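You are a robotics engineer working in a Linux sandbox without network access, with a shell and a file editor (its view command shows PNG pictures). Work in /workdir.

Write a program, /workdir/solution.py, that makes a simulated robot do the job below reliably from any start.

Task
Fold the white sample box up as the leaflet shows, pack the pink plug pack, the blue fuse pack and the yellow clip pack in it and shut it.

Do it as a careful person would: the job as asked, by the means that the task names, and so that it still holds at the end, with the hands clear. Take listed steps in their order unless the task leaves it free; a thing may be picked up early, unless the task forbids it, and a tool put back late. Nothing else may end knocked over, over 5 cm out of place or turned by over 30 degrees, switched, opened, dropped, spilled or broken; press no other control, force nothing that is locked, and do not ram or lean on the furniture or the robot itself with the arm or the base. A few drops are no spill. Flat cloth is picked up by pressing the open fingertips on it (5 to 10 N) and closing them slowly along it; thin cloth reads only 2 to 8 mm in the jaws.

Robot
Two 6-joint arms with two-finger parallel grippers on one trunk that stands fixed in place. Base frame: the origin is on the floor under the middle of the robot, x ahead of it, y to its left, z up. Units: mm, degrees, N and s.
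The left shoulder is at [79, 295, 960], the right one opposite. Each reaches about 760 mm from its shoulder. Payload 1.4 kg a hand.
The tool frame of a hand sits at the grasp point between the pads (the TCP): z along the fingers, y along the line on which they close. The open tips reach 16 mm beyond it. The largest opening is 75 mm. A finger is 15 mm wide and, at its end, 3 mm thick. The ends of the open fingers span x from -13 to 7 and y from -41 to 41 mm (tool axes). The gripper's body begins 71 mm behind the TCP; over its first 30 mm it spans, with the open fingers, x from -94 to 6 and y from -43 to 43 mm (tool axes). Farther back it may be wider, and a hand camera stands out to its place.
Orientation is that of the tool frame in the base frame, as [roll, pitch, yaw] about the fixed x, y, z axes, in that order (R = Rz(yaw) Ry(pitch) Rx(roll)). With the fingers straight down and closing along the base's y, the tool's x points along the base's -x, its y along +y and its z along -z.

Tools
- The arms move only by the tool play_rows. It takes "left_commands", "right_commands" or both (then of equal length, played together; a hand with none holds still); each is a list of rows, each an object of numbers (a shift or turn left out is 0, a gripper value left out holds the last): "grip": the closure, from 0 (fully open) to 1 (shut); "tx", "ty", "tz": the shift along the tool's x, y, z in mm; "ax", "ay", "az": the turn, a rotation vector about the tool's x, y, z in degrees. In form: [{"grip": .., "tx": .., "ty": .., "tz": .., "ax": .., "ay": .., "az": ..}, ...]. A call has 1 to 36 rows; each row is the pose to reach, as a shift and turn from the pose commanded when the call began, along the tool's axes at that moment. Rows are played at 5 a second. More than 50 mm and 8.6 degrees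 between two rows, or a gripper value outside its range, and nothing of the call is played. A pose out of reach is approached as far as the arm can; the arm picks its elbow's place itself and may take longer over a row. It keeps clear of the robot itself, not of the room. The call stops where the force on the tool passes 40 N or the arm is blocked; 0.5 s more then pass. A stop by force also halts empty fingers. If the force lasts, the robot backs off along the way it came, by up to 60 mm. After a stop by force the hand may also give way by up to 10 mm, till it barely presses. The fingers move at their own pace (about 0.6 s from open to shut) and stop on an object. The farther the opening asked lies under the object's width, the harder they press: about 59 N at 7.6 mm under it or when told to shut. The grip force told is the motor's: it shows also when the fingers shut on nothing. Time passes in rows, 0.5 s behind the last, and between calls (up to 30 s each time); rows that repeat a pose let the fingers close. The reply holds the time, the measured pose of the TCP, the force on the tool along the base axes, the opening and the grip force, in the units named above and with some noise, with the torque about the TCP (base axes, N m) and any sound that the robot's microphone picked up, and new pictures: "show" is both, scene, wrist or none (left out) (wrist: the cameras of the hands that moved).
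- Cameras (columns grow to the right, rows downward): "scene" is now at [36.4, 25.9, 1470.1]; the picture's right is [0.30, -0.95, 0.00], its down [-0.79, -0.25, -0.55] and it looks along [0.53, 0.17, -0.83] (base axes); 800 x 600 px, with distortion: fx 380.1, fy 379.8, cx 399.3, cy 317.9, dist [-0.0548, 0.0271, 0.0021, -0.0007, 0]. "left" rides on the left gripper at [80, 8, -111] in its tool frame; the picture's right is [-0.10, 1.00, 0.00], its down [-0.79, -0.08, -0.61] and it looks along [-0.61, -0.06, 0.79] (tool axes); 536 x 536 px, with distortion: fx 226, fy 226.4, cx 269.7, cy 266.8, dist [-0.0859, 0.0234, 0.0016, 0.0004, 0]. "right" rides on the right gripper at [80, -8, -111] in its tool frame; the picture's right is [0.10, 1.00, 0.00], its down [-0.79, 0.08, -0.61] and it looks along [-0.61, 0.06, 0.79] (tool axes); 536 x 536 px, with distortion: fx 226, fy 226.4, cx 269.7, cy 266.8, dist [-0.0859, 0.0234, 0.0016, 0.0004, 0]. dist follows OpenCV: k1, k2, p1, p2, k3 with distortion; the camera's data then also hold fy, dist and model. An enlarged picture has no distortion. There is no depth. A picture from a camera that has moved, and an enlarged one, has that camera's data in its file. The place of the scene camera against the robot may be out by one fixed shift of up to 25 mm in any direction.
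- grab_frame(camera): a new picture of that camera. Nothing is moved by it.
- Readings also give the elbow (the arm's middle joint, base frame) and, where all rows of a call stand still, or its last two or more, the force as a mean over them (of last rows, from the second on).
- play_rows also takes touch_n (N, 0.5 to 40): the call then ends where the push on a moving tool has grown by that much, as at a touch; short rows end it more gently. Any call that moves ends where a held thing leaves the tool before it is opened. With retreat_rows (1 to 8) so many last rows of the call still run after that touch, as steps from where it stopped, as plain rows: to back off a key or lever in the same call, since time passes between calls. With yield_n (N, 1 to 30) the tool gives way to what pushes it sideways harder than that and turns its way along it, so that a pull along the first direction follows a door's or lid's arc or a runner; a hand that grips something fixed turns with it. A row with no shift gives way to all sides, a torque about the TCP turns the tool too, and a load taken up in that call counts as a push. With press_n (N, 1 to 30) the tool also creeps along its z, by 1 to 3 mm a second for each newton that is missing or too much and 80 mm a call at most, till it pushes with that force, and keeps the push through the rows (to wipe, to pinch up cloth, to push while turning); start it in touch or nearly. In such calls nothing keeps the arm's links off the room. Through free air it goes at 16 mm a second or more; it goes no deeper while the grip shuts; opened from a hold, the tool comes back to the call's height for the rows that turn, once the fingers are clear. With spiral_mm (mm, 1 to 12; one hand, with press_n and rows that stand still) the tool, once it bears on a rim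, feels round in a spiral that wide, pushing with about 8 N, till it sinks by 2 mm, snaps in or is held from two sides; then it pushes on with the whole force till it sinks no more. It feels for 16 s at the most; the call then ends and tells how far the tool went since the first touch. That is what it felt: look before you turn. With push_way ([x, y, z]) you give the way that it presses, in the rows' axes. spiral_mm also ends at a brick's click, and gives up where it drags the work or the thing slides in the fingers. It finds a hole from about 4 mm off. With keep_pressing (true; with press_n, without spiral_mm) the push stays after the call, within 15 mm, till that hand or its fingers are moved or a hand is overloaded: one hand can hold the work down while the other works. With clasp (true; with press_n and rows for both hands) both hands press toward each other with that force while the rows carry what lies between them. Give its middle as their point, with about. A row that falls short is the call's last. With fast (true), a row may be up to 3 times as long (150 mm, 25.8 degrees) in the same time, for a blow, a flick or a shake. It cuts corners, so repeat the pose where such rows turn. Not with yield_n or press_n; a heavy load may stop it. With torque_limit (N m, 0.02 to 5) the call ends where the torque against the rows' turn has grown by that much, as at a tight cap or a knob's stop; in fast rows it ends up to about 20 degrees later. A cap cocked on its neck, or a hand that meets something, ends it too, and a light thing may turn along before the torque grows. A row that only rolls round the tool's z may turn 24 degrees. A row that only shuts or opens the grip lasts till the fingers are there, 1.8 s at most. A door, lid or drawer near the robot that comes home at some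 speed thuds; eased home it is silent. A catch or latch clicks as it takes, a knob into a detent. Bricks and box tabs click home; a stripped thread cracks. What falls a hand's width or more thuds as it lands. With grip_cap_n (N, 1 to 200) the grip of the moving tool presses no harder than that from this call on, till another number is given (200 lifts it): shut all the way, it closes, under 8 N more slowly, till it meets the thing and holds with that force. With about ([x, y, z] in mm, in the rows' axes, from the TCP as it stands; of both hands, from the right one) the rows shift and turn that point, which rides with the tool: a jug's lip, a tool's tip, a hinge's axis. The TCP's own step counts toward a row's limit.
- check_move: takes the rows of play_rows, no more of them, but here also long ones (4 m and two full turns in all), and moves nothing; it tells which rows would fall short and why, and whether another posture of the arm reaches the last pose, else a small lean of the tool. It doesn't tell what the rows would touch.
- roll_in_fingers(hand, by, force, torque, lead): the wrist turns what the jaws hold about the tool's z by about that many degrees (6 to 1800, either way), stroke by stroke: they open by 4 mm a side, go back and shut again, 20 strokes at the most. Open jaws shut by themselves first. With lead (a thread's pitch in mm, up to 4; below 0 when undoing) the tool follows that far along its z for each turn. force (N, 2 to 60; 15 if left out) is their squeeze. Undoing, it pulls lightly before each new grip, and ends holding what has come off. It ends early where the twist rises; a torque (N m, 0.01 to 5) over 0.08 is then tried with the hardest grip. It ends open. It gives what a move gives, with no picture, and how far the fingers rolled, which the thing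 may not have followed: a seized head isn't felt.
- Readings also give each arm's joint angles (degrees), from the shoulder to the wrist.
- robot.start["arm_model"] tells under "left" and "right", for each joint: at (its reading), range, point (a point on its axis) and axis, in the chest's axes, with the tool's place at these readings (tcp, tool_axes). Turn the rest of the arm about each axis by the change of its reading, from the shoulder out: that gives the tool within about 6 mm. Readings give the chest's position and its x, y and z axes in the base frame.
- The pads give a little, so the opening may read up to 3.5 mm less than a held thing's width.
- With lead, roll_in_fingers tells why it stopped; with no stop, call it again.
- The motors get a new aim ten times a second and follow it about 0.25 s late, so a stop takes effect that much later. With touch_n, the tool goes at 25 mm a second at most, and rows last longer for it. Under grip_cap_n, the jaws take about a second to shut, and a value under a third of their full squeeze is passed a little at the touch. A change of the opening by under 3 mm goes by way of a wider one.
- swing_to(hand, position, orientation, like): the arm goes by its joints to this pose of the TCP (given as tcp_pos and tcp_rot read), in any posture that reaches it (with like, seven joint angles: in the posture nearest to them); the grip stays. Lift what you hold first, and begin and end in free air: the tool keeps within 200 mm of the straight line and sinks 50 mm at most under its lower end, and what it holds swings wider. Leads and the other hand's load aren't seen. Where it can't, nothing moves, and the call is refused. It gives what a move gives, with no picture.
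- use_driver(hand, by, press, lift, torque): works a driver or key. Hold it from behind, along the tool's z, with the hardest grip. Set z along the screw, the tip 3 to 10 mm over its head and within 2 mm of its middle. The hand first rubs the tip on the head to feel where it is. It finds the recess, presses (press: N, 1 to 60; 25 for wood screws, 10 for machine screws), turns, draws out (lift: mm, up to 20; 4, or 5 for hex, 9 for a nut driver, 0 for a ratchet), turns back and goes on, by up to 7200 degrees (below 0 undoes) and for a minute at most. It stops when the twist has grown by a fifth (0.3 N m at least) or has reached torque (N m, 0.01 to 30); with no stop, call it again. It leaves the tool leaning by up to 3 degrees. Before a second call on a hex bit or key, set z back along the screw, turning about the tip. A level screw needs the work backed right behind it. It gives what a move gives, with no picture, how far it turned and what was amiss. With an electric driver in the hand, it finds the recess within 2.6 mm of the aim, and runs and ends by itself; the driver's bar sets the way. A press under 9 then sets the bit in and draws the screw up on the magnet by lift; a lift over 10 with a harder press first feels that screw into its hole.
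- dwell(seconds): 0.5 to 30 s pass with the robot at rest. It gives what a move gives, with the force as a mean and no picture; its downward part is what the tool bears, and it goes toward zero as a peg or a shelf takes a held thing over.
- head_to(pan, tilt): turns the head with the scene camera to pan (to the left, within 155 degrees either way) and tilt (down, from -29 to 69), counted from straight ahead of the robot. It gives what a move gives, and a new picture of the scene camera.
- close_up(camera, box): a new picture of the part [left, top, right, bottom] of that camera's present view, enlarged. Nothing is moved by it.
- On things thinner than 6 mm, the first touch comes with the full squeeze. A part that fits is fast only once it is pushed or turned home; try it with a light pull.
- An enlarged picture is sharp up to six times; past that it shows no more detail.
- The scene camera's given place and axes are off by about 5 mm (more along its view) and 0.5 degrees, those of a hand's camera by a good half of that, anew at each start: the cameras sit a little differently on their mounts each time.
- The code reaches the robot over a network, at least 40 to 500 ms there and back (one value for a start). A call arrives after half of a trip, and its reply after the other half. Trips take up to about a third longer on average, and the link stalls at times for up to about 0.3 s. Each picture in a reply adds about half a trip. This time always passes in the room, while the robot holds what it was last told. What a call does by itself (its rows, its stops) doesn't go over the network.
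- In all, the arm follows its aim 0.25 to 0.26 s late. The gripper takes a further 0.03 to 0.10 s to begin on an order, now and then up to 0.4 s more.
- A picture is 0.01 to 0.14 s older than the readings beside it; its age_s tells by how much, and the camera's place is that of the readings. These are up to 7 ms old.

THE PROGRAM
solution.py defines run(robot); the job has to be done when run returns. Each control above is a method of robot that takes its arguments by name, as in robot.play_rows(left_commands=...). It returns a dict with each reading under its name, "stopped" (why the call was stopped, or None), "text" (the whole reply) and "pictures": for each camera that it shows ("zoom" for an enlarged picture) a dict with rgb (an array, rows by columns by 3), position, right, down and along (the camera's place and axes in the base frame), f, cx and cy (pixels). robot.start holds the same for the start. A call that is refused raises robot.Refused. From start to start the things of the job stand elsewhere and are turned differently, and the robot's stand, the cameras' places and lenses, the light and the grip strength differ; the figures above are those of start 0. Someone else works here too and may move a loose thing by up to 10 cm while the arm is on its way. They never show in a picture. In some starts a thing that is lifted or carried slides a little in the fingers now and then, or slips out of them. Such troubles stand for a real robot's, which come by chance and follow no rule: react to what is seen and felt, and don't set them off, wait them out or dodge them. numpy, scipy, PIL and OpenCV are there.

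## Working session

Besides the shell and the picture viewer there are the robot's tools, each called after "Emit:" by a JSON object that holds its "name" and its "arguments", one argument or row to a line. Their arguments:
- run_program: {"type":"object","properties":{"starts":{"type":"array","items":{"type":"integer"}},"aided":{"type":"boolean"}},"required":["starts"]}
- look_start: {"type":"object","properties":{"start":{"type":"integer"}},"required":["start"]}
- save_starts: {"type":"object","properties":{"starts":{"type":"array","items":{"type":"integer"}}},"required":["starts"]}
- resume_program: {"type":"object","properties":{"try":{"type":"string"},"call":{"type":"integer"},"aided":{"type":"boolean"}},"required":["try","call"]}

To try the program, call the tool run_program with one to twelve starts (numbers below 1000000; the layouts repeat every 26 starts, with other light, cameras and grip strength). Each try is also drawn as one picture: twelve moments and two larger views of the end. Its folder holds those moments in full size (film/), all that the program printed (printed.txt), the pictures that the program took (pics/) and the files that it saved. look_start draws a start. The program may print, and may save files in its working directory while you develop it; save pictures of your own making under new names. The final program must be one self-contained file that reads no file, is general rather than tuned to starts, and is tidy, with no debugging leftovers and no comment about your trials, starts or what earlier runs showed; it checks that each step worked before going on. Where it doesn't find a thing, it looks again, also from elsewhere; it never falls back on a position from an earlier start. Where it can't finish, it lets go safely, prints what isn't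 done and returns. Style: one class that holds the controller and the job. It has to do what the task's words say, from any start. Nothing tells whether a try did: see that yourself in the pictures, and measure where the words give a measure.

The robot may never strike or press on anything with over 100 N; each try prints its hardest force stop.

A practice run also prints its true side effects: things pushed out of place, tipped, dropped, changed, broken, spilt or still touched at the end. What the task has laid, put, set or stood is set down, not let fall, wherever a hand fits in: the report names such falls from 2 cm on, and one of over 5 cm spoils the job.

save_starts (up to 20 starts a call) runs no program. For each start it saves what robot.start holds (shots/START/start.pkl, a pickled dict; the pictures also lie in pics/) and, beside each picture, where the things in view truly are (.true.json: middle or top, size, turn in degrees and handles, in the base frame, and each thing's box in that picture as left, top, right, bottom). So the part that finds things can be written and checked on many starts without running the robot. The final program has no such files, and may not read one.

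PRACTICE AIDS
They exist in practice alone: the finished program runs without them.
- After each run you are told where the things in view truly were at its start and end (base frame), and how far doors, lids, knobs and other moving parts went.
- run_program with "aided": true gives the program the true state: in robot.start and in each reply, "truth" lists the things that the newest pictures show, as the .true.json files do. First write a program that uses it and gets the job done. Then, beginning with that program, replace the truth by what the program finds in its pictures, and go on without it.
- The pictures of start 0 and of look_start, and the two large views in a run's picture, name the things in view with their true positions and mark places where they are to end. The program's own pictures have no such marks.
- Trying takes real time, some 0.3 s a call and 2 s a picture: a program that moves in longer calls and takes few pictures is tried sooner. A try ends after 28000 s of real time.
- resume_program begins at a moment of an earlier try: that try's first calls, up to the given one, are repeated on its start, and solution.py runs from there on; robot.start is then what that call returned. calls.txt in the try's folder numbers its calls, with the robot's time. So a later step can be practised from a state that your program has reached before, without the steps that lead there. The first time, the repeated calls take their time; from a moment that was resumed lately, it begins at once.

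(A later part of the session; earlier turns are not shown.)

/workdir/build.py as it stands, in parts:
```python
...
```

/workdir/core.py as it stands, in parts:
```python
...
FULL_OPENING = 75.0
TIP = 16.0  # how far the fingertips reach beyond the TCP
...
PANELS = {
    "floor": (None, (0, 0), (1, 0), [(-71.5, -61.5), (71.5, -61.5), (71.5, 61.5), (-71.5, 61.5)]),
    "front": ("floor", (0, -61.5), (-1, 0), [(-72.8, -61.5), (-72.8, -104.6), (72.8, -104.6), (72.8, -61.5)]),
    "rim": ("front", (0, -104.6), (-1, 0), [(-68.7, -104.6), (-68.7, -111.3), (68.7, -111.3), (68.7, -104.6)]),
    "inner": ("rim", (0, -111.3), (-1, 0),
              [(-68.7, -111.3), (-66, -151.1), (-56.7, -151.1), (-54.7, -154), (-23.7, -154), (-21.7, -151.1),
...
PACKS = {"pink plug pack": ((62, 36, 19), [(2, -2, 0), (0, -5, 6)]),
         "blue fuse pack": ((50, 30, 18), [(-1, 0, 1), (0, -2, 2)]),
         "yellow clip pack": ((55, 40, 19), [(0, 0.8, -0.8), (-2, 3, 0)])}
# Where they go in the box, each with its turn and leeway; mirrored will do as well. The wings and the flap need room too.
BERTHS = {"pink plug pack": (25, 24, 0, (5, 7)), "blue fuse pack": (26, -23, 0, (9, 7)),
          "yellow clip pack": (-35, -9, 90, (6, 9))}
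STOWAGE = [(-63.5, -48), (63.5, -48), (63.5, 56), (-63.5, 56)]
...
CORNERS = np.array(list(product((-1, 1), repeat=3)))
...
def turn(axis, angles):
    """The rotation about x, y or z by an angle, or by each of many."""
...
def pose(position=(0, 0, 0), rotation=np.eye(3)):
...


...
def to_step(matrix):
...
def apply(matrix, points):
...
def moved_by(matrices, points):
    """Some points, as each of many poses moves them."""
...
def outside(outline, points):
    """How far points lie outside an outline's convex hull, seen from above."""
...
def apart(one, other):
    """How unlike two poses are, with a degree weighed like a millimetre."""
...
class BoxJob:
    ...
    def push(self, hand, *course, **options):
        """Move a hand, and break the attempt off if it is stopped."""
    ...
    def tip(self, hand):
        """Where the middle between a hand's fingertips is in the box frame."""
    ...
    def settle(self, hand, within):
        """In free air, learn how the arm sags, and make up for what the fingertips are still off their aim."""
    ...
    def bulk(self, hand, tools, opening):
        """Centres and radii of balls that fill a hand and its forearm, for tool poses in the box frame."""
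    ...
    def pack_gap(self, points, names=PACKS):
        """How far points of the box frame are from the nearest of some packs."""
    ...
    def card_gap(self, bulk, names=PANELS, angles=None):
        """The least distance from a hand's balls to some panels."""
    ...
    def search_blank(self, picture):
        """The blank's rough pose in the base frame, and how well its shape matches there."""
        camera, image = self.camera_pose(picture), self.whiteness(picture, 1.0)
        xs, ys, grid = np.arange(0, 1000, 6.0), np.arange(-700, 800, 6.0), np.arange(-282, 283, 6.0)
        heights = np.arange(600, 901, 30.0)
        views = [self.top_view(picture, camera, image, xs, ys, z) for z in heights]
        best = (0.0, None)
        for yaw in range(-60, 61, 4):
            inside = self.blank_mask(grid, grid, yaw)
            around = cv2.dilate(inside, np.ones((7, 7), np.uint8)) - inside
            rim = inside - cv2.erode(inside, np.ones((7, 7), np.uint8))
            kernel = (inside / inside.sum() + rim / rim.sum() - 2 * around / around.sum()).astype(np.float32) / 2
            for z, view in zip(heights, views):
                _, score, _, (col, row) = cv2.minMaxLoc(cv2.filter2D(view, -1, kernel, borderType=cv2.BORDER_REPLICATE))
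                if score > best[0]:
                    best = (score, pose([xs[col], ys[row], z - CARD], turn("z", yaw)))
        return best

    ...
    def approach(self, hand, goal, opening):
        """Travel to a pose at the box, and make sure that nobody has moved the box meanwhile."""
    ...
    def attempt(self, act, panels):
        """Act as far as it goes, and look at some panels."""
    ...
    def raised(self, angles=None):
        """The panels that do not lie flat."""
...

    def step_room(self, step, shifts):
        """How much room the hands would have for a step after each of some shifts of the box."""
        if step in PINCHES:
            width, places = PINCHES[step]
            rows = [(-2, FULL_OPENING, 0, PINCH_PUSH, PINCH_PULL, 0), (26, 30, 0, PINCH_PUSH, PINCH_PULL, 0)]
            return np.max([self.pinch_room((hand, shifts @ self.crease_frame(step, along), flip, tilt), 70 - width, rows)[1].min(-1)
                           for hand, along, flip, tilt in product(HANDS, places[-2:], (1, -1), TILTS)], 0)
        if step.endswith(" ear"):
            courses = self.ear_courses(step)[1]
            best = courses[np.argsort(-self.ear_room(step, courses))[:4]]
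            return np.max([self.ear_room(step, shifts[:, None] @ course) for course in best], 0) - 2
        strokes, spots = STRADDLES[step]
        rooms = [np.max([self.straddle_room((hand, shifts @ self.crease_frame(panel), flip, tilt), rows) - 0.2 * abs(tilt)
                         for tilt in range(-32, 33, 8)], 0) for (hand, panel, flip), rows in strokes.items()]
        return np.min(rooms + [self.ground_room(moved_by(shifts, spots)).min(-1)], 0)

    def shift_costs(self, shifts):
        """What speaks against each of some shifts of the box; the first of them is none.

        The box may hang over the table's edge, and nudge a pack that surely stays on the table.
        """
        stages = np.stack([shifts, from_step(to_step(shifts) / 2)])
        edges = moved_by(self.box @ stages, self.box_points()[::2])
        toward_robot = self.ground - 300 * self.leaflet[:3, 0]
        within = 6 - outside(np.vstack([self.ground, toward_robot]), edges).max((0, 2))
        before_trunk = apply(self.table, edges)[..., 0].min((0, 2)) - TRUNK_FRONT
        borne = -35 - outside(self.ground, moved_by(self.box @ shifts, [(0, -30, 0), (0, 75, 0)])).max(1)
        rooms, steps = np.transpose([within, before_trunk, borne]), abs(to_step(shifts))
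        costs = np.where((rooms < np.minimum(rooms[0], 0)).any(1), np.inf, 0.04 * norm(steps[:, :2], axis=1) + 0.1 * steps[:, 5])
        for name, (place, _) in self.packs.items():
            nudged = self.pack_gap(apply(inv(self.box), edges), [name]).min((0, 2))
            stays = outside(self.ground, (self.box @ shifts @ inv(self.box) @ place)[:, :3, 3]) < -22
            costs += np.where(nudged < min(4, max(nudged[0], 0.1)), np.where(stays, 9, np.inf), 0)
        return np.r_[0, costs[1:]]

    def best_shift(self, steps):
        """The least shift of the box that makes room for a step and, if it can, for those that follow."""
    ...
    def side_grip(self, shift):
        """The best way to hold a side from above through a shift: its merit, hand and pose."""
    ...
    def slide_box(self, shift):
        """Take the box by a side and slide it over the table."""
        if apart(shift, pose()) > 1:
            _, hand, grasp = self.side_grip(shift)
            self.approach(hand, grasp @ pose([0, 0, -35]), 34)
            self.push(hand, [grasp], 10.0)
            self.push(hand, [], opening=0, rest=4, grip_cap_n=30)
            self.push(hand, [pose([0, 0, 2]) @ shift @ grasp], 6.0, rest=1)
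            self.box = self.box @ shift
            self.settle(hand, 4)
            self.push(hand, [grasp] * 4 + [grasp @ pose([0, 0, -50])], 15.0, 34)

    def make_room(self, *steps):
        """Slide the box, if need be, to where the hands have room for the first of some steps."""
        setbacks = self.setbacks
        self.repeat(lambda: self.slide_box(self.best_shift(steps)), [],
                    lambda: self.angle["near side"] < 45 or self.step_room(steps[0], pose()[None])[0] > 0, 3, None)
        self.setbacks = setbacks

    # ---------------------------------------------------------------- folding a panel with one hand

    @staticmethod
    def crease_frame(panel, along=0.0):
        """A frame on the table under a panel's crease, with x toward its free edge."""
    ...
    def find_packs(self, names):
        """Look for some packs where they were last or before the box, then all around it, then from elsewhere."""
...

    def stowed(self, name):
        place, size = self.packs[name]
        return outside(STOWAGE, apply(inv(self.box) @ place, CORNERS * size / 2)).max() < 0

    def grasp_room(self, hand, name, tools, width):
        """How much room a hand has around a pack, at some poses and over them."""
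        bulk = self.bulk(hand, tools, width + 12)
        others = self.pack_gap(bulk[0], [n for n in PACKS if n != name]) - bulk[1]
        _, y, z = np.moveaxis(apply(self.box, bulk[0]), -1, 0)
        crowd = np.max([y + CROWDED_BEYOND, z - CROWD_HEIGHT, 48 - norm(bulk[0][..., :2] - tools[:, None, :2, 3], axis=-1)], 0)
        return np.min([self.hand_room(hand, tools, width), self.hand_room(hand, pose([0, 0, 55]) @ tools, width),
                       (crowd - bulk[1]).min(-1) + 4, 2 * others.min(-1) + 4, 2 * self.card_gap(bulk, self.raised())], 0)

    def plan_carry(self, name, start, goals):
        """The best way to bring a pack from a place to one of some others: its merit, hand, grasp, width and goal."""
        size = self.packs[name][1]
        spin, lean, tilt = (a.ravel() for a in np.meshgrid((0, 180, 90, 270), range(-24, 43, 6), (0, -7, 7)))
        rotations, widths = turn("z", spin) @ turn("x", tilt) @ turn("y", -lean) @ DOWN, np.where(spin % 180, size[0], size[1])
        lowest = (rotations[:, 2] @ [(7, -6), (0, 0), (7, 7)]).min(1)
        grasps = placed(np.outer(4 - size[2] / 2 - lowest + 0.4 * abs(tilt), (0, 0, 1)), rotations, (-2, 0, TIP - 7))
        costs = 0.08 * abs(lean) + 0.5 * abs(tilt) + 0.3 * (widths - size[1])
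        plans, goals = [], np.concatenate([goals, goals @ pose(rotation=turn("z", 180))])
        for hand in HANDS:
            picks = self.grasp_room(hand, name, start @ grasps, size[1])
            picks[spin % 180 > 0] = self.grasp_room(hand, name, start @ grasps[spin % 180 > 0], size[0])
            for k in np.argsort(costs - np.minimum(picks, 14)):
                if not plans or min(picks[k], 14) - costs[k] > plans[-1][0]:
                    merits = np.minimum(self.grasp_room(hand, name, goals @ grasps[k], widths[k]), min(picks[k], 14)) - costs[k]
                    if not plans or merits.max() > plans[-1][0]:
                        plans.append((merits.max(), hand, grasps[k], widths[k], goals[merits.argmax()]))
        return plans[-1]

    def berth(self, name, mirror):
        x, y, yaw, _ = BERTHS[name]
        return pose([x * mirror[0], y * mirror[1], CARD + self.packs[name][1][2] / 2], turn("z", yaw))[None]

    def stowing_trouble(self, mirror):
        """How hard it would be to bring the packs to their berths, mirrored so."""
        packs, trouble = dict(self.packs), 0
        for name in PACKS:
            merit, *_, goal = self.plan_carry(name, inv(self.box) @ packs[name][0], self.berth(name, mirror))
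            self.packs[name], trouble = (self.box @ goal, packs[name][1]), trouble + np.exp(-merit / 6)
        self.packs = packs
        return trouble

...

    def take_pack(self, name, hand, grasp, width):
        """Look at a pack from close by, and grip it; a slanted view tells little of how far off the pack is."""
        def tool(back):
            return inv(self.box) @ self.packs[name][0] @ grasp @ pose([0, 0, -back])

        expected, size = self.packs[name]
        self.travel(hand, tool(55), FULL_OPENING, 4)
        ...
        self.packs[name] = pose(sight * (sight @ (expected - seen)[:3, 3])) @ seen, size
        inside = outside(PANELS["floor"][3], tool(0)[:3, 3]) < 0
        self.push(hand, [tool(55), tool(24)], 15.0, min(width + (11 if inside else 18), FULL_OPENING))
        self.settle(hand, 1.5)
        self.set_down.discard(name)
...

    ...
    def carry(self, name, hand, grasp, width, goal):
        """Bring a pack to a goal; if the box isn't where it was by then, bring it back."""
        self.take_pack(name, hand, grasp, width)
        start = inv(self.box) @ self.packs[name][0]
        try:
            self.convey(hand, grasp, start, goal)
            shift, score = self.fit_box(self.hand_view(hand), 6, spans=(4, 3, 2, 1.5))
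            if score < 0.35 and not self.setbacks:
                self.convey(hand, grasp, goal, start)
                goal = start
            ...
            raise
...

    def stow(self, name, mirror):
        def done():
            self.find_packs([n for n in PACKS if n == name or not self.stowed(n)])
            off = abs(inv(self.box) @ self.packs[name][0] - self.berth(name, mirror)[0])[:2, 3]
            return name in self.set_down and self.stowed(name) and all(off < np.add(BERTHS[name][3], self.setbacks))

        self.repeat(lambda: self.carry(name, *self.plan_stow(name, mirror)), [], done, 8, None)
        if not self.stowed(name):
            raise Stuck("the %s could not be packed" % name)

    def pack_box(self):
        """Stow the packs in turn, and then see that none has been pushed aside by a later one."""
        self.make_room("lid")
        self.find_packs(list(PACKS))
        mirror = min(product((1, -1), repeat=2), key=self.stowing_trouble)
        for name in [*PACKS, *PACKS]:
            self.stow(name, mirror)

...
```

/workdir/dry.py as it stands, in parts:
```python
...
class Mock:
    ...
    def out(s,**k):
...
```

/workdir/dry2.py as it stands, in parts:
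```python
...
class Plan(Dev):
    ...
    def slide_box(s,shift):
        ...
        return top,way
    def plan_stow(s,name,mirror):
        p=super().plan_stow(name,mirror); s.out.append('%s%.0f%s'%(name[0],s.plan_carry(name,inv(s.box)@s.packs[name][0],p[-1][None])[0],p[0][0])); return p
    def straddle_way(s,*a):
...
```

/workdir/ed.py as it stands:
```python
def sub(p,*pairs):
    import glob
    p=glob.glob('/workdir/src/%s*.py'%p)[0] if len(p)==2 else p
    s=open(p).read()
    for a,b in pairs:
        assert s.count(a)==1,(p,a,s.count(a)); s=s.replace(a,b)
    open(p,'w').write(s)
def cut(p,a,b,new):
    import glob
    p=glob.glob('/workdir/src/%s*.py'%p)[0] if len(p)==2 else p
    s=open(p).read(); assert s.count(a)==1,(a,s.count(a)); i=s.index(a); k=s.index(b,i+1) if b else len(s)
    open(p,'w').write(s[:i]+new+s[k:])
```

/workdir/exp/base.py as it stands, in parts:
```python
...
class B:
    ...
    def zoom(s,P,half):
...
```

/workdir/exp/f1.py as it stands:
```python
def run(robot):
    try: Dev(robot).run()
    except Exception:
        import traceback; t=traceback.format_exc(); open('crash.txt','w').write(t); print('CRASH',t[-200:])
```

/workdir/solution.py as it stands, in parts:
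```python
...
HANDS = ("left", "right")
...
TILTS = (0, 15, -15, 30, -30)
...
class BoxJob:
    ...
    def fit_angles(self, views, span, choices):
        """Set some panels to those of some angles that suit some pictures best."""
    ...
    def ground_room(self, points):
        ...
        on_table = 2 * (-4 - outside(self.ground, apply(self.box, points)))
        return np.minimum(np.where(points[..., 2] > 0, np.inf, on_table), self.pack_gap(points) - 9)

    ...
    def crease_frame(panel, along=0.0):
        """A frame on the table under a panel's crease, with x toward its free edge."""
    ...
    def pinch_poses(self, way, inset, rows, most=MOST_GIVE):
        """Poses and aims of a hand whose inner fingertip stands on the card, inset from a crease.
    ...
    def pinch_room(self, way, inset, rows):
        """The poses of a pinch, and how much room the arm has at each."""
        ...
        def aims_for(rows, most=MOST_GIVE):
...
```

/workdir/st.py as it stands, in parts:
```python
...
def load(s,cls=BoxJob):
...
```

View /tmp/s.png

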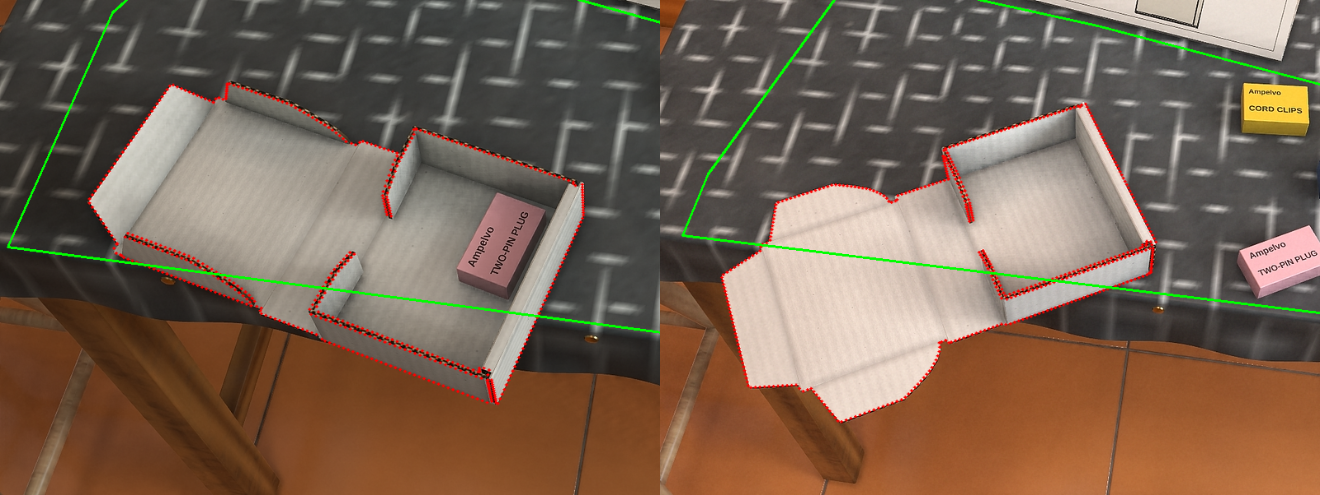

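```bash
cd /workdir; cat > /tmp/e.py <<'E'
from ed import *
sub('35',('''    def step_room(self, step, shifts):
        """How much room the hands would have for a step after each of some shifts of the box."""
''','''    def bearing(self, shifts):
        """By how much the box's middle would lie safely on the table after each of some shifts."""
        return -35 - outside(self.ground, moved_by(self.box @ shifts, [(0, -30, 0), (0, 75, 0)])).max(1)

    def step_room(self, step, shifts):
        """How much room there would be for a step after each of some shifts; the empty box may be nearer to the edge."""
        return np.minimum(self.work_room(step, shifts), self.bearing(shifts) + 12 * (step != "lid"))

    def work_room(self, step, shifts):
        """How much room the hands would have for a step after each of some shifts of the box."""
'''),
('''        borne = -35 - outside(self.ground, moved_by(self.box @ shifts, [(0, -30, 0), (0, 75, 0)])).max(1)
''',''),
('[within, before_trunk, borne]','[within, before_trunk, self.bearing(shifts)]'),
('''        for name, (place, _) in self.packs.items():
            nudged''','''        for name in self.unstowed():
            nudged'''),
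('inv(self.box) @ place)[:, :3, 3]) < -22','inv(self.box) @ self.packs[name][0])[:, :3, 3]) < -22'))
cut('35','        if apart(shift, pose()) > 1:\n',None,'''        _, hand, grasp = self.side_grip(shift)
        self.approach(hand, grasp @ pose([0, 0, -35]), 34)
        self.push(hand, [grasp], 10.0)
        self.push(hand, [], opening=0, rest=4, grip_cap_n=30)
        self.push(hand, [pose([0, 0, 2]) @ shift @ grasp], 6.0, rest=1)
        self.box = self.box @ shift
        self.settle(hand, 4)
        self.push(hand, [grasp] * 4 + [grasp @ pose([0, 0, -50])], 15.0, 34)

    def make_room(self, *steps):
        """Slide the box, if need be, to where there is room for the first of some steps."""
        for _ in range(3):
            if self.angle["near side"] < 45 or self.step_room(steps[0], pose()[None])[0] > 0:
                return
            shift = self.best_shift(steps)
            if apart(shift, pose()) < 1:
                return
            self.attempt(lambda: self.slide_box(shift), [])

''')
sub('60',
('''    def stowed(self, name):
        place, size = self.packs[name]
        return outside(STOWAGE, apply(inv(self.box) @ place, CORNERS * size / 2)).max() < 0
''','''    def unstowed(self):
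        return [name for name, (place, size) in self.packs.items()
                if outside(STOWAGE, apply(inv(self.box) @ place, CORNERS * size / 2)).max() > 0]
'''),
('''        others = self.pack_gap(bulk[0], [n for n in PACKS if n != name]) - bulk[1]
''','''        others = (self.pack_gap(bulk[0], PACKS.keys() - {name}) - bulk[1]).min(-1)
'''),
('''                       (crowd - bulk[1]).min(-1) + 4, 2 * others.min(-1) + 4, 2 * self.card_gap(bulk, self.raised())], 0)
''','''                       (crowd - bulk[1]).min(-1) + 4, 2 * others + 4, 7 * others + 4,
                       2 * self.card_gap(bulk, self.raised())], 0)
'''),
('''    def plan_carry(self, name, start, goals):
        """The best way to bring a pack from a place to one of some others: its merit, hand, grasp, width and goal."""
        size = self.packs[name][1]
''','''    def plan_carry(self, name, goal):
        """The best way to bring a pack to a goal, either way round: its merit, the pack, hand, grasp, width and goal."""
        start, size = inv(self.box) @ self.packs[name][0], self.packs[name][1]
'''),
('''plans, goals = [], np.concatenate([goals, goals @ pose(rotation=turn("z", 180))])''','''plans, goals = [], goal @ pose(rotation=turn("z", (0, 180)))'''),
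('plans.append((merits.max(), hand,','plans.append((merits.max(), name, hand,'),
('turn("z", yaw))[None]\n','turn("z", yaw))\n'),
('self.plan_carry(name, inv(self.box) @ packs[name][0], self.berth(name, mirror))','self.plan_carry(name, self.berth(name, mirror))'),
('''        inside = outside(PANELS["floor"][3], tool(0)[:3, 3]) < 0
        self.push(hand, [tool(55), tool(24)], 15.0, min(width + (11 if inside else 18), FULL_OPENING))
''','''        tips = apply(tool(0), [(0, side * (width / 2 + 9), TIP) for side in (-1, 1)])
        cramped = outside(PANELS["floor"][3], tips).min() < 0 or self.pack_gap(tips, PACKS.keys() - {name}).min() < 8
        self.push(hand, [tool(55), tool(24)], 15.0, min(width + (11 if cramped else 18), FULL_OPENING))
'''),
('''        """Bring a pack to a goal; if the box isn't where it was by then, bring it back."""
        self.take_pack(name, hand, grasp, width)
        start = inv(self.box) @ self.packs[name][0]
''','''        """Bring a pack to a goal; if the box isn't where it was by then, bring it back.

        A pack hangs the lower, the higher the fingers came to rest on it.
        """
        self.take_pack(name, hand, grasp, width)
        start = inv(self.box) @ self.packs[name][0]
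        grasp = pose([0, 0, max(self.tip(hand)[2] - apply(start @ grasp, (0, 0, TIP))[2], 0)]) @ grasp
'''),
('''            self.find_packs([n for n in PACKS if n == name or not self.stowed(n)])
            off = abs(inv(self.box) @ self.packs[name][0] - self.berth(name, mirror)[0])[:2, 3]
            return name in self.set_down and self.stowed(name) and all''','''            self.make_room("lid")
            self.find_packs([n for n in PACKS if n == name or n in self.unstowed()])
            off = abs(inv(self.box) @ self.packs[name][0] - self.berth(name, mirror))[:2, 3]
            return name in self.set_down and name not in self.unstowed() and all'''),
('        if not self.stowed(name):\n','        if name in self.unstowed():\n'))
cut('60','    def plan_stow(','    def take_pack','''    def free_spots(self, name):
        """A few places before the box where a pack could be laid."""
        spots = np.array([(x, y, self.packs[name][1][2] / 2) for y in range(-125, -231, -35) for x in (0, -70, 70, 140)])
        free = (outside(self.ground, apply(self.box, spots)) < -15) & (self.pack_gap(spots, PACKS.keys() - {name}) > 42)
        return [pose(spot, turn("z", yaw)) for spot in spots[free][:7] for yaw in range(0, 180, 30)]

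    def plan_stow(self, name, mirror):
        """The way to carry a pack to its berth or, if no hand can, to lay it or one beside it on a free spot."""
        packs, berth = dict(self.packs), self.berth(name, mirror)
        plans = [self.plan_carry(name, berth)]
        for moved in {name, *self.unstowed()} if plans[0][0] < -7 else ():
            for spot in self.free_spots(moved) * int(self.pack_gap(packs[name][0][:3, 3] @ inv(self.box)[:3, :3].T, [moved]) < 50):
                merit, *plan = self.plan_carry(moved, spot)
                self.packs[moved] = self.box @ spot, packs[moved][1]
                plans.append((min(merit, self.plan_carry(name, berth)[0]) - 3, *plan))
                self.packs[moved] = packs[moved]
        return max(plans, key=lambda p: p[0])[1:]

''')
sub('60',('''        for moved in {name, *self.unstowed()} if plans[0][0] < -7 else ():
            for spot in self.free_spots(moved) * int(self.pack_gap(packs[name][0][:3, 3] @ inv(self.box)[:3, :3].T, [moved]) < 50):
''','''        beside = [n for n in self.unstowed() if 0 < norm((packs[n][0] - packs[name][0])[:2, 3]) < 75]
        for moved in [name, *beside] if plans[0][0] < -7 else ():
            for spot in self.free_spots(moved):
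'''))
sub('/workdir/dry2.py',("s.out.append('%s%.0f%s'%(name[0],s.plan_carry(name,inv(s.box)@s.packs[name][0],p[-1][None])[0],p[0][0]))","s.out.append('%s%.0f%s'%(p[0][0],s.plan_carry(p[0],p[-1])[0],p[1][0]))"))
E
PYTHONPATH=$PYTHONPATH:. python3 /tmp/e.py; grep -n "stowed(" src/*.py | cut -c1-150
cat > /tmp/e.py <<'E'
from rp import *
for n in (443,467):
    j=pickle.load(open(f'/tmp/j{n}.pkl','rb')); t=time.time()
    print(j.step_room('lid',pose()[None]),to_step(j.best_shift(['lid'])),time.time()-t)
    for m in product((1,-1),repeat=2):
        t=time.time(); p=j.plan_stow('pink plug pack',m); print(m,p[0],p[1],p[3],to_step(p[4]),j.plan_carry(p[0],p[4])[0],time.time()-t,j.stowing_trouble(m))
E
PYTHONPATH=$PYTHONPATH:. python3 /tmp/e.py; python3 build.py exp/f1.py; OMP_NUM_THREADS=1 OPENBLAS_NUM_THREADS=1 timeout 500 python3 dry2.py 0 6 9 12; python3 build.py
```

```text
src/35_shift.py:44:        for name in self.unstowed():
src/60_packs.py:75:    def unstowed(self):
src/60_packs.py:131:        beside = [n for n in self.unstowed() if 0 < norm((packs[n][0] - packs[name][0])[:2, 3]) < 75]
src/60_packs.py:216:            self.find_packs([n for n in PACKS if n == name or n in self.unstowed()])
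src/60_packs.py:218:            return name in self.set_down and name not in self.unstowed() and all(off < np.add(BERTHS[name][3], self.setbacks))
src/60_packs.py:221:        if name in self.unstowed():
[-6.] [24.  0.  0.  0.  0.  0.] 2.162710666656494
(1, 1) pink plug pack left 62 [25.  24.  12.5  0.   0.   0. ] -4.353763753876018 0.3481156826019287 4.010074927560595
(1, -1) pink plug pack left 62 [ 25.  -24.   12.5   0.    0.    0. ] -4.353763753876018 0.3476126194000244 3.0861952768531236
(-1, 1) pink plug pack left 62 [-25.   24.   12.5   0.    0.    0. ] -4.35376375387599 0.3501262664794922 3.1976636314391578
(-1, -1) pink plug pack left 62 [-25.  -24.   12.5   0.    0.    0. ] -4.35376375387599 0.3395261764526367 2.703773520977709
[-38.6] [ 36. -75.   0.   0.   0.   0.] 2.3235950469970703
(1, 1) pink plug pack left 36 [25.  24.  12.5  0.   0.   0. ] -0.8507258244247695 0.4151277542114258 3.096380141686584
(1, -1) pink plug pack left 62 [ 25.  -24.   12.5   0.    0.    0. ] -4.353763753876018 0.5131700038909912 3.3063120144279337
(-1, 1) pink plug pack left 36 [-25.   24.   12.5   0.    0.    0. ] -1.4375955139275178 0.43176698684692383 2.4023767374517915
(-1, -1) pink plug pack left 62 [-25.  -24.   12.5   0.    0.    0. ] -4.35376375387599 0.5027124881744385 2.703773520977708
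0: NS43 (NS top22 l0) FS-11 SLIDE[-36, -105, 0] >20 FS20 FBE27 NBE27 FFE27 NFE27 rim27 front12 tilt8 front12 tilt8 NW27 FW27 flap27 lid-9 SLIDE[0, -15, 6] >11 lid11 p7l || end [422. 114. -18.] edge+56 26s sim754 per().attempt(told,panels) /     ~~~~~~~~~~~~~~~^^^^^^^^^^^^^ /   File "/workdir/solution.py", line 1080, in attempt /     act() /     ~~~^^ /   File "/workdir/solution.py", line 2096, in told /     try: act() /          ~~~^^ /   File "/workdir/solution.py", line 1857, in <lambda> /     self.repeat
6: NS32 (NS top22 l0) FS4 FBE40 NBE63 FFE38 NFE40 rim9 front-8 SLIDE[12, 0, 6] >10 tilt32 front10 tilt32 NW23 (NW top22 l0) NW23 (NW top18 l0) FW-6 SLIDE[-24, -15, 0] >17 FW17 flap63 lid12 p6l || end [455. 112. -15.] edge+94 26s sim765 per().attempt(told,panels) /     ~~~~~~~~~~~~~~~^^^^^^^^^^^^^ /   File "/workdir/solution.py", line 1080, in attempt /     act() /     ~~~^^ /   File "/workdir/solution.py", line 2096, in told /     try: act() /          ~~~^^ /   File "/workdir/solution.py", line 1857, in <lambda> /     self.repeat
9: NS54 FS18 FBE43 NBE54 FFE-71 SLIDE[-72, -30, 0] SLIDE[0, 15, -6] >7 NFE21 rim11 front14 tilt24 front14 tilt24 NW-37 SLIDE[0, 0, -12] >24 NW24 FW36 flap36 lid16 p-4l || end [479. 107.   8.] edge+69 32s sim764 per().attempt(told,panels) /     ~~~~~~~~~~~~~~~^^^^^^^^^^^^^ /   File "/workdir/solution.py", line 1080, in attempt /     act() /     ~~~^^ /   File "/workdir/solution.py", line 2096, in told /     try: act() /          ~~~^^ /   File "/workdir/solution.py", line 1857, in <lambda> /     self.repeat
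12: NS52 FS3 FBE41 NBE63 FFE7 NFE38 rim31 front-6 SLIDE[-12, -15, 12] >15 tilt32 front15 tilt32 NW73 FW74 flap74 lid2 p9l || end [496. 128.  13.] edge+113 23s sim780 per().attempt(told,panels) /     ~~~~~~~~~~~~~~~^^^^^^^^^^^^^ /   File "/workdir/solution.py", line 1080, in attempt /     act() /     ~~~^^ /   File "/workdir/solution.py", line 2096, in told /     try: act() /          ~~~^^ /   File "/workdir/solution.py", line 1857, in <lambda> /     self.repeat
```

```bash
cd /workdir; cat > /tmp/e.py <<'E'
from ed import *
sub('60',('self.carry(name, *self.plan_stow(name, mirror))','self.carry(*self.plan_stow(name, mirror))'),
('''            off = abs(inv(self.box) @ self.packs[name][0] - self.berth(name, mirror))[:2, 3]
            return name in self.set_down and name not in self.unstowed() and all(off < np.add(BERTHS[name][3], self.setbacks))
''','''            off = abs(inv(self.box) @ self.packs[name][0] - self.berth(name, mirror))[:2, 3] - self.setbacks
            return name in self.set_down and name not in self.unstowed() and all(off < BERTHS[name][3])
'''))
from rp import *
j=pickle.load(open(f'/tmp/j443.pkl','rb')); y='yellow clip pack'; j.packs[y]=j.box@pose([-19,0,0])@inv(j.box)@j.packs[y][0],j.packs[y][1]
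for k in range(3):
    t=time.time(); p=j.plan_stow('pink plug pack',(1,1)); print(p[0],p[1],p[3],to_step(p[4]),j.plan_carry(p[0],p[4])[0],time.time()-t); j.packs[p[0]]=j.box@p[4],j.packs[p[0]][1]
E
PYTHONPATH=$PYTHONPATH:. python3 /tmp/e.py; python3 build.py exp/f1.py; OMP_NUM_THREADS=1 OPENBLAS_NUM_THREADS=1 timeout 500 python3 dry2.py; python3 build.py; awk 'length>130{print FILENAME": "FNR": "$0}' src/[0-8]*.py
```

```text
blue fuse pack left 50 [ 140. -125.    9.    0.    0.    0.] 1.620000000000001 14.305554389953613
pink plug pack left 36 [25.  24.  12.5  0.   0.   0. ] -0.8507258244247695 0.29411864280700684
pink plug pack left 36 [25.  24.  12.5  0.   0.   0. ] 8.594057631300089 0.2151508331298828
0: NS43 (NS top22 l0) FS-11 SLIDE[-36, -105, 0] >20 FS20 FBE27 NBE27 FFE27 NFE27 rim27 front12 tilt8 front12 tilt8 NW27 FW27 flap27 lid-9 SLIDE[0, -15, 6] >11 lid11 p7l lid11 b-5l lid11 y2l lid11 tilt32 tilt-24 tilt32 tilt-24 || end [422. 114. -18.] edge+56 29s sim998 
1: NS14 FS-6 SLIDE[-24, 0, 0] >18 FS18 FBE48 NBE49 FFE-8 SLIDE[-24, 15, 0] >12 NFE43 rim40 front17 tilt28 front17 tilt28 NW53 FW54 flap67 lid10 p-3l lid10 b3l lid10 y0r lid10 tilt32 tilt-8 tilt32 tilt-8 || end [473.  93.   6.] edge+98 31s sim1026 
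2: NS75 FS39 FBE55 NBE57 FFE16 NFE43 rim33 front15 tilt8 front15 tilt8 NW71 FW78 flap78 lid66 p9r lid24 b4r lid24 y4r lid24 tilt12 tilt-8 tilt12 tilt-8 || end [434.  38.  10.] edge+113 25s sim943 
3: NS73 FS48 FBE56 NBE65 FFE-12 SLIDE[-24, 15, 0] >12 NFE43 rim27 front23 tilt28 front23 tilt28 NW13 FW45 flap45 lid21 p-5r lid21 b9l lid21 y3r lid21 tilt32 tilt-8 tilt32 tilt-8 || end [459. 115.  20.] edge+94 28s sim981 
4: NS82 FS82 FBE56 NBE65 FFE-11 SLIDE[-36, 0, 0] >16 NFE42 rim22 front12 tilt32 front12 tilt32 NW25 FW47 flap47 lid-3 SLIDE[-12, -15, 0] >15 lid15 p6l lid15 b-0l lid15 y7l lid15 tilt32 tilt-8 tilt32 tilt-8 || end [422. 170.  16.] edge+83 31s sim986 
5: NS63 FS63 FBE56 NBE44 FFE14 NFE38 rim56 front9 tilt32 front9 tilt32 NW63 FW63 flap63 lid-7 SLIDE[-12, -15, 0] >11 lid11 p9l lid11 b-6r lid11 y2l lid11 tilt32 tilt-8 tilt32 tilt-8 || end [399. 160.  12.] edge+93 27s sim970 
6: NS32 (NS top22 l0) FS4 FBE40 NBE63 FFE38 NFE40 rim9 front-8 SLIDE[12, 0, 6] >10 tilt32 front10 tilt32 NW23 (NW top22 l0) NW23 (NW top18 l0) FW-6 SLIDE[-24, -15, 0] >17 FW17 flap63 lid12 p6l lid12 b-2r lid12 y6l lid12 tilt32 tilt-24 tilt32 tilt-24 || end [455. 112. -15.] edge+94 29s sim1006 
7: NS55 FS20 FBE41 NBE54 FFE29 NFE46 rim43 front22 tilt8 front22 tilt8 NW14 (NW top22 l0) NW14 (NW top22 l0) FW11 flap112 lid85 p7r lid24 b-2r lid24 y5r lid24 tilt12 tilt-8 tilt12 tilt-8 || end [463.  39.  -5.] edge+137 22s sim996 
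8: NS105 FS85 FBE33 NBE58 FFE37 NFE44 rim45 front37 tilt8 front37 tilt8 NW38 FW34 flap105 lid90 p4r lid24 b5r lid24 y5r lid24 tilt8 tilt-12 tilt8 tilt-12 || end [415.  44. -18.] edge+137 24s sim965 
9: NS54 FS18 FBE43 NBE54 FFE-71 SLIDE[-72, -30, 0] SLIDE[0, 15, -6] >7 NFE21 rim11 front14 tilt24 front14 tilt24 NW-37 SLIDE[0, 0, -12] >24 NW24 FW36 flap36 lid16 p-4l lid16 b-4r lid16 y1r lid16 tilt32 tilt-8 tilt32 tilt-8 || end [479. 107.   8.] edge+69 35s sim1020 
10: NS75 FS75 FBE56 NBE34 FFE41 NFE14 rim41 front20 tilt8 front20 tilt8 NW56 FW75 flap75 lid51 p9l lid24 b4r lid24 y4r lid24 tilt12 tilt-8 tilt12 tilt-8 || end [363. 131.  -7.] edge+101 25s sim921 
11: NS91 FS91 FBE56 NBE36 FFE-3 SLIDE[-24, 0, 0] >17 NFE37 rim44 front21 tilt24 front21 tilt24 NW67 FW67 flap67 lid32 p7l lid24 b-1l lid24 y6l lid24 tilt28 tilt-8 tilt28 tilt-8 || end [376. 175.  12.] edge+106 29s sim953 
12: NS52 FS3 FBE41 NBE63 FFE7 NFE38 rim31 front-6 SLIDE[-12, -15, 12] >15 tilt32 front15 tilt32 NW73 FW74 flap74 lid2 p9l lid2 b2l lid2 y4l lid2 tilt32 tilt-8 tilt32 tilt-8 || end [496. 128.  13.] edge+113 25s sim1035 
src/25_look.py: 151:             self.fit_angles(views, 2.5, {name: np.arange(-6, 127, 3) if reach is None else self.angle[name] + np.r_[-reach:reach + 1:3]})
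src/35_shift.py: 21:             return np.max([self.pinch_room((hand, shifts @ self.crease_frame(step, along), flip, tilt), 70 - width, rows)[1].min(-1)
src/40_fold.py: 88:         above, *landing = self.pinch_poses(way, inset - 4.5, [(-2.3, wide, z, 0, 0, 0) for z in (12 + width * rise, 4, 0, -4, -9)])[0]
src/40_fold.py: 98:         release = aims_for([(top, w, 0, down, 0, 0) for w, down in (((likely + wide) / 2, 16), (wide, 14), (wide, 12), (wide, 8), (wide, 0))])
src/45_ears.py: 44:         return [(merits[k], hand, tools[k], aims[k], np.zeros(len(stages))) for k in np.argsort(-merits) if room[k] > -4], stages[3::2]
src/50_front.py: 131:             self.angle.update({"front": 90, "rim": 90, "near side": 88, "far side": 88, "near front ear": 90, "far front ear": 90})
```

```bash
cd /workdir; cat > /tmp/e.py <<'E'
from ed import *
sub('35',('on_table), self.pack_gap(points) - 9)','on_table), self.pack_gap(points, self.unstowed()) - 9)'),
('''            return np.max([self.pinch_room((hand, shifts @ self.crease_frame(step, along), flip, tilt), 70 - width, rows)[1].min(-1)
                           for hand, along, flip, tilt in product(HANDS, places[-2:], (1, -1), TILTS)], 0)
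''','''            frames = [shifts @ self.crease_frame(step, along) for along in places[-2:]]
            ways = product(HANDS, frames, (1, -1), TILTS)
            return np.max([self.pinch_room(way, 70 - width, rows)[1].min(-1) for way in ways], 0)
'''))
sub('25',('''            self.fit_angles(views, 2.5, {name: np.arange(-6, 127, 3) if reach is None else self.angle[name] + np.r_[-reach:reach + 1:3]})
''','''            angles = np.arange(-6, 127, 3) if reach is None else self.angle[name] + np.r_[-reach:reach + 1:3]
            self.fit_angles(views, 2.5, {name: angles})
'''))
sub('40',('''        above, *landing = self.pinch_poses(way, inset - 4.5, [(-2.3, wide, z, 0, 0, 0) for z in (12 + width * rise, 4, 0, -4, -9)])[0]
''','''        heights = (12 + width * rise, 4, 0, -4, -9)
        above, *landing = self.pinch_poses(way, inset - 4.5, [(-2.3, wide, z, 0, 0, 0) for z in heights])[0]
'''),
('''        release = aims_for([(top, w, 0, down, 0, 0) for w, down in (((likely + wide) / 2, 16), (wide, 14), (wide, 12), (wide, 8), (wide, 0))])
''','''        release = aims_for([(top, (likely + wide) / 2, 0, 16, 0, 0)] + [(top, wide, 0, down, 0, 0) for down in (14, 12, 8, 0)])
'''))
sub('45',('''        return [(merits[k], hand, tools[k], aims[k], np.zeros(len(stages))) for k in np.argsort(-merits) if room[k] > -4], stages[3::2]
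''','''        plans = [(merits[k], hand, tools[k], aims[k], np.zeros(len(stages))) for k in np.argsort(-merits) if room[k] > -4]
        return plans, stages[3::2]
'''))
sub('50',('''            self.angle.update({"front": 90, "rim": 90, "near side": 88, "far side": 88, "near front ear": 90, "far front ear": 90})
''','''            self.angle.update({"near side": 88, "far side": 88, "near front ear": 90, "far front ear": 90}, front=90, rim=90)
'''))
from rp import *
ims=[]
for s in range(13,24):
    F=[f for f in sorted(glob.glob(f'runs/080_start{s}/pics/*zoom.png'),key=lambda f:int(f.split('/')[-1].split('_')[0]))]
    ims.append(cv2.resize(cv2.imread(F[-4]),(400,300)))
ims.append(cv2.resize(cv2.imread(sorted(glob.glob('runs/080_start22/pics/*zoom.png'),key=lambda f:int(f.split('/')[-1].split('_')[0]))[-2]),(400,300)))
cv2.imwrite('/tmp/s.png',np.vstack([np.hstack(ims[k:k+4]) for k in (0,4,8)]))
E
PYTHONPATH=$PYTHONPATH:. python3 /tmp/e.py; python3 build.py exp/f1.py; OMP_NUM_THREADS=1 OPENBLAS_NUM_THREADS=1 timeout 500 python3 dry2.py 0 9; python3 build.py; awk 'length>130' solution.py; wc -l solution.py
```

```text
0: NS43 (NS top22 l0) FS-11 SLIDE[-36, -105, 0] >20 FS20 FBE27 NBE27 FFE27 NFE27 rim27 front12 tilt8 front12 tilt8 NW27 FW27 flap27 lid-9 SLIDE[0, -15, 6] >11 lid11 p7l lid11 b-5l lid11 y2l lid11 tilt32 tilt-24 tilt32 tilt-24 || end [422. 114. -18.] edge+56 28s sim998 
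9: NS54 FS18 FBE43 NBE54 FFE-71 SLIDE[-72, -30, 0] SLIDE[0, 15, -6] >7 NFE21 rim11 front14 tilt24 front14 tilt24 NW-37 SLIDE[0, 0, -12] >24 NW24 FW36 flap36 lid16 p-4l lid16 b-4r lid16 y1r lid16 tilt32 tilt-8 tilt32 tilt-8 || end [479. 107.   8.] edge+69 33s sim1020 
1990 solution.py
```

View /tmp/s.png

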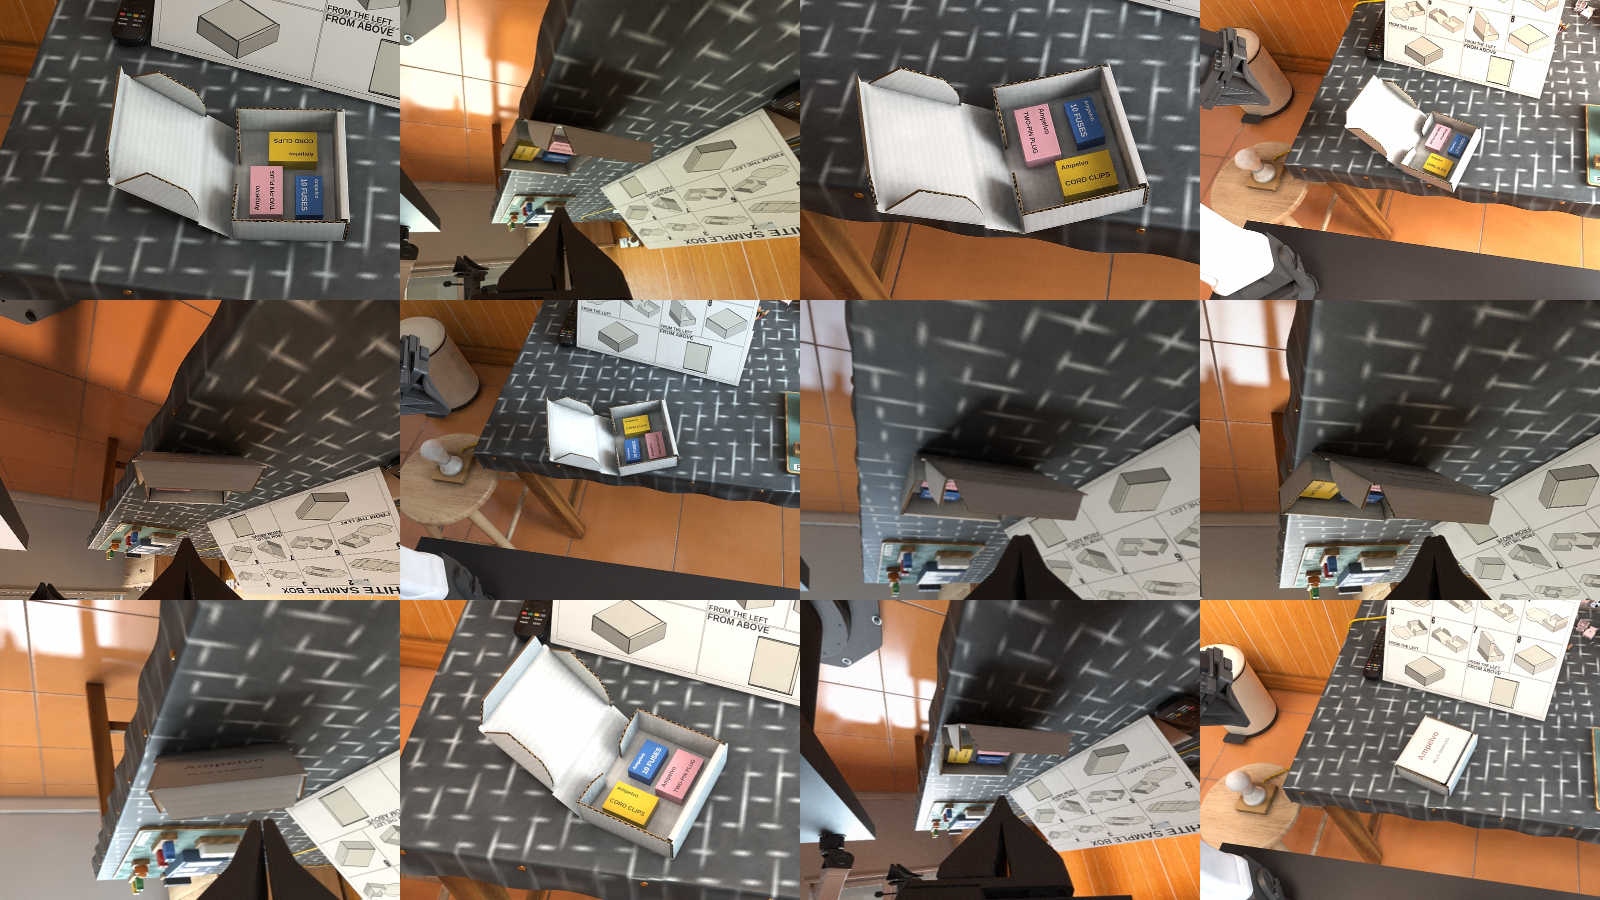

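```bash
cd /workdir; cat > /tmp/e.py <<'E'
from rp import *
ims=[]
for s in (22,21):
    F=[f for f in sorted(glob.glob(f'runs/080_start{s}/pics/*zoom.png'),key=lambda f:int(f.split('/')[-1].split('_')[0]))]
    ims.append(np.hstack([cv2.resize(cv2.imread(f),(640,480)) for f in (F[-3],F[-2],F[-1])]))
cv2.imwrite('/tmp/s.png',np.vstack(ims))
E
PYTHONPATH=$PYTHONPATH:. python3 /tmp/e.py; tail -n5 runs/080_start*/printed.txt | grep -v '^$' | cut -c1-120
```

```text
==> runs/080_start13/printed.txt <==
Broke an attempt off: the left hand was stopped
Broke an attempt off: the right hand was stopped
Broke an attempt off: the left hand was stopped
The box is folded, packed and shut.
==> runs/080_start14/printed.txt <==
Broke an attempt off: the left hand was stopped
Broke an attempt off: the left hand was stopped
The box is folded, packed and shut.
==> runs/080_start15/printed.txt <==
Broke an attempt off: the left hand was stopped
Broke an attempt off: the arms were stopped
The box is folded, packed and shut.
==> runs/080_start16/printed.txt <==
Broke an attempt off: the left hand was stopped
Broke an attempt off: the pink plug pack is not where it was
The box is folded, packed and shut.
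==> runs/080_start17/printed.txt <==
Broke an attempt off: the left hand was stopped
Broke an attempt off: the left hand was stopped
Broke an attempt off: the left hand was stopped
Broke an attempt off: the arms were stopped
The box is folded, packed and shut.
==> runs/080_start18/printed.txt <==
Broke an attempt off: the left hand was stopped
Broke an attempt off: the left hand was stopped
The box is folded, packed and shut.
==> runs/080_start19/printed.txt <==
Broke an attempt off: the right hand was stopped
Broke an attempt off: the left hand was stopped
The box is folded, packed and shut.
==> runs/080_start20/printed.txt <==
The box is folded, packed and shut.
==> runs/080_start21/printed.txt <==
Broke an attempt off: the left hand was stopped
Broke an attempt off: something was in the left hand's way
The box is folded, packed and shut.
==> runs/080_start22/printed.txt <==
Broke an attempt off: the left hand was stopped
Broke an attempt off: something was in the left hand's way
The box is folded, packed and shut.
==> runs/080_start23/printed.txt <==
Broke an attempt off: the left hand was stopped
Broke an attempt off: the left hand was stopped
Broke an attempt off: something was in the right hand's way
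The box is folded, packed and shut.
==> runs/080_start24/printed.txt <==
Broke an attempt off: the left hand was stopped
Stopped: the box was lost from sight. Not done: packing, shutting the box.
```

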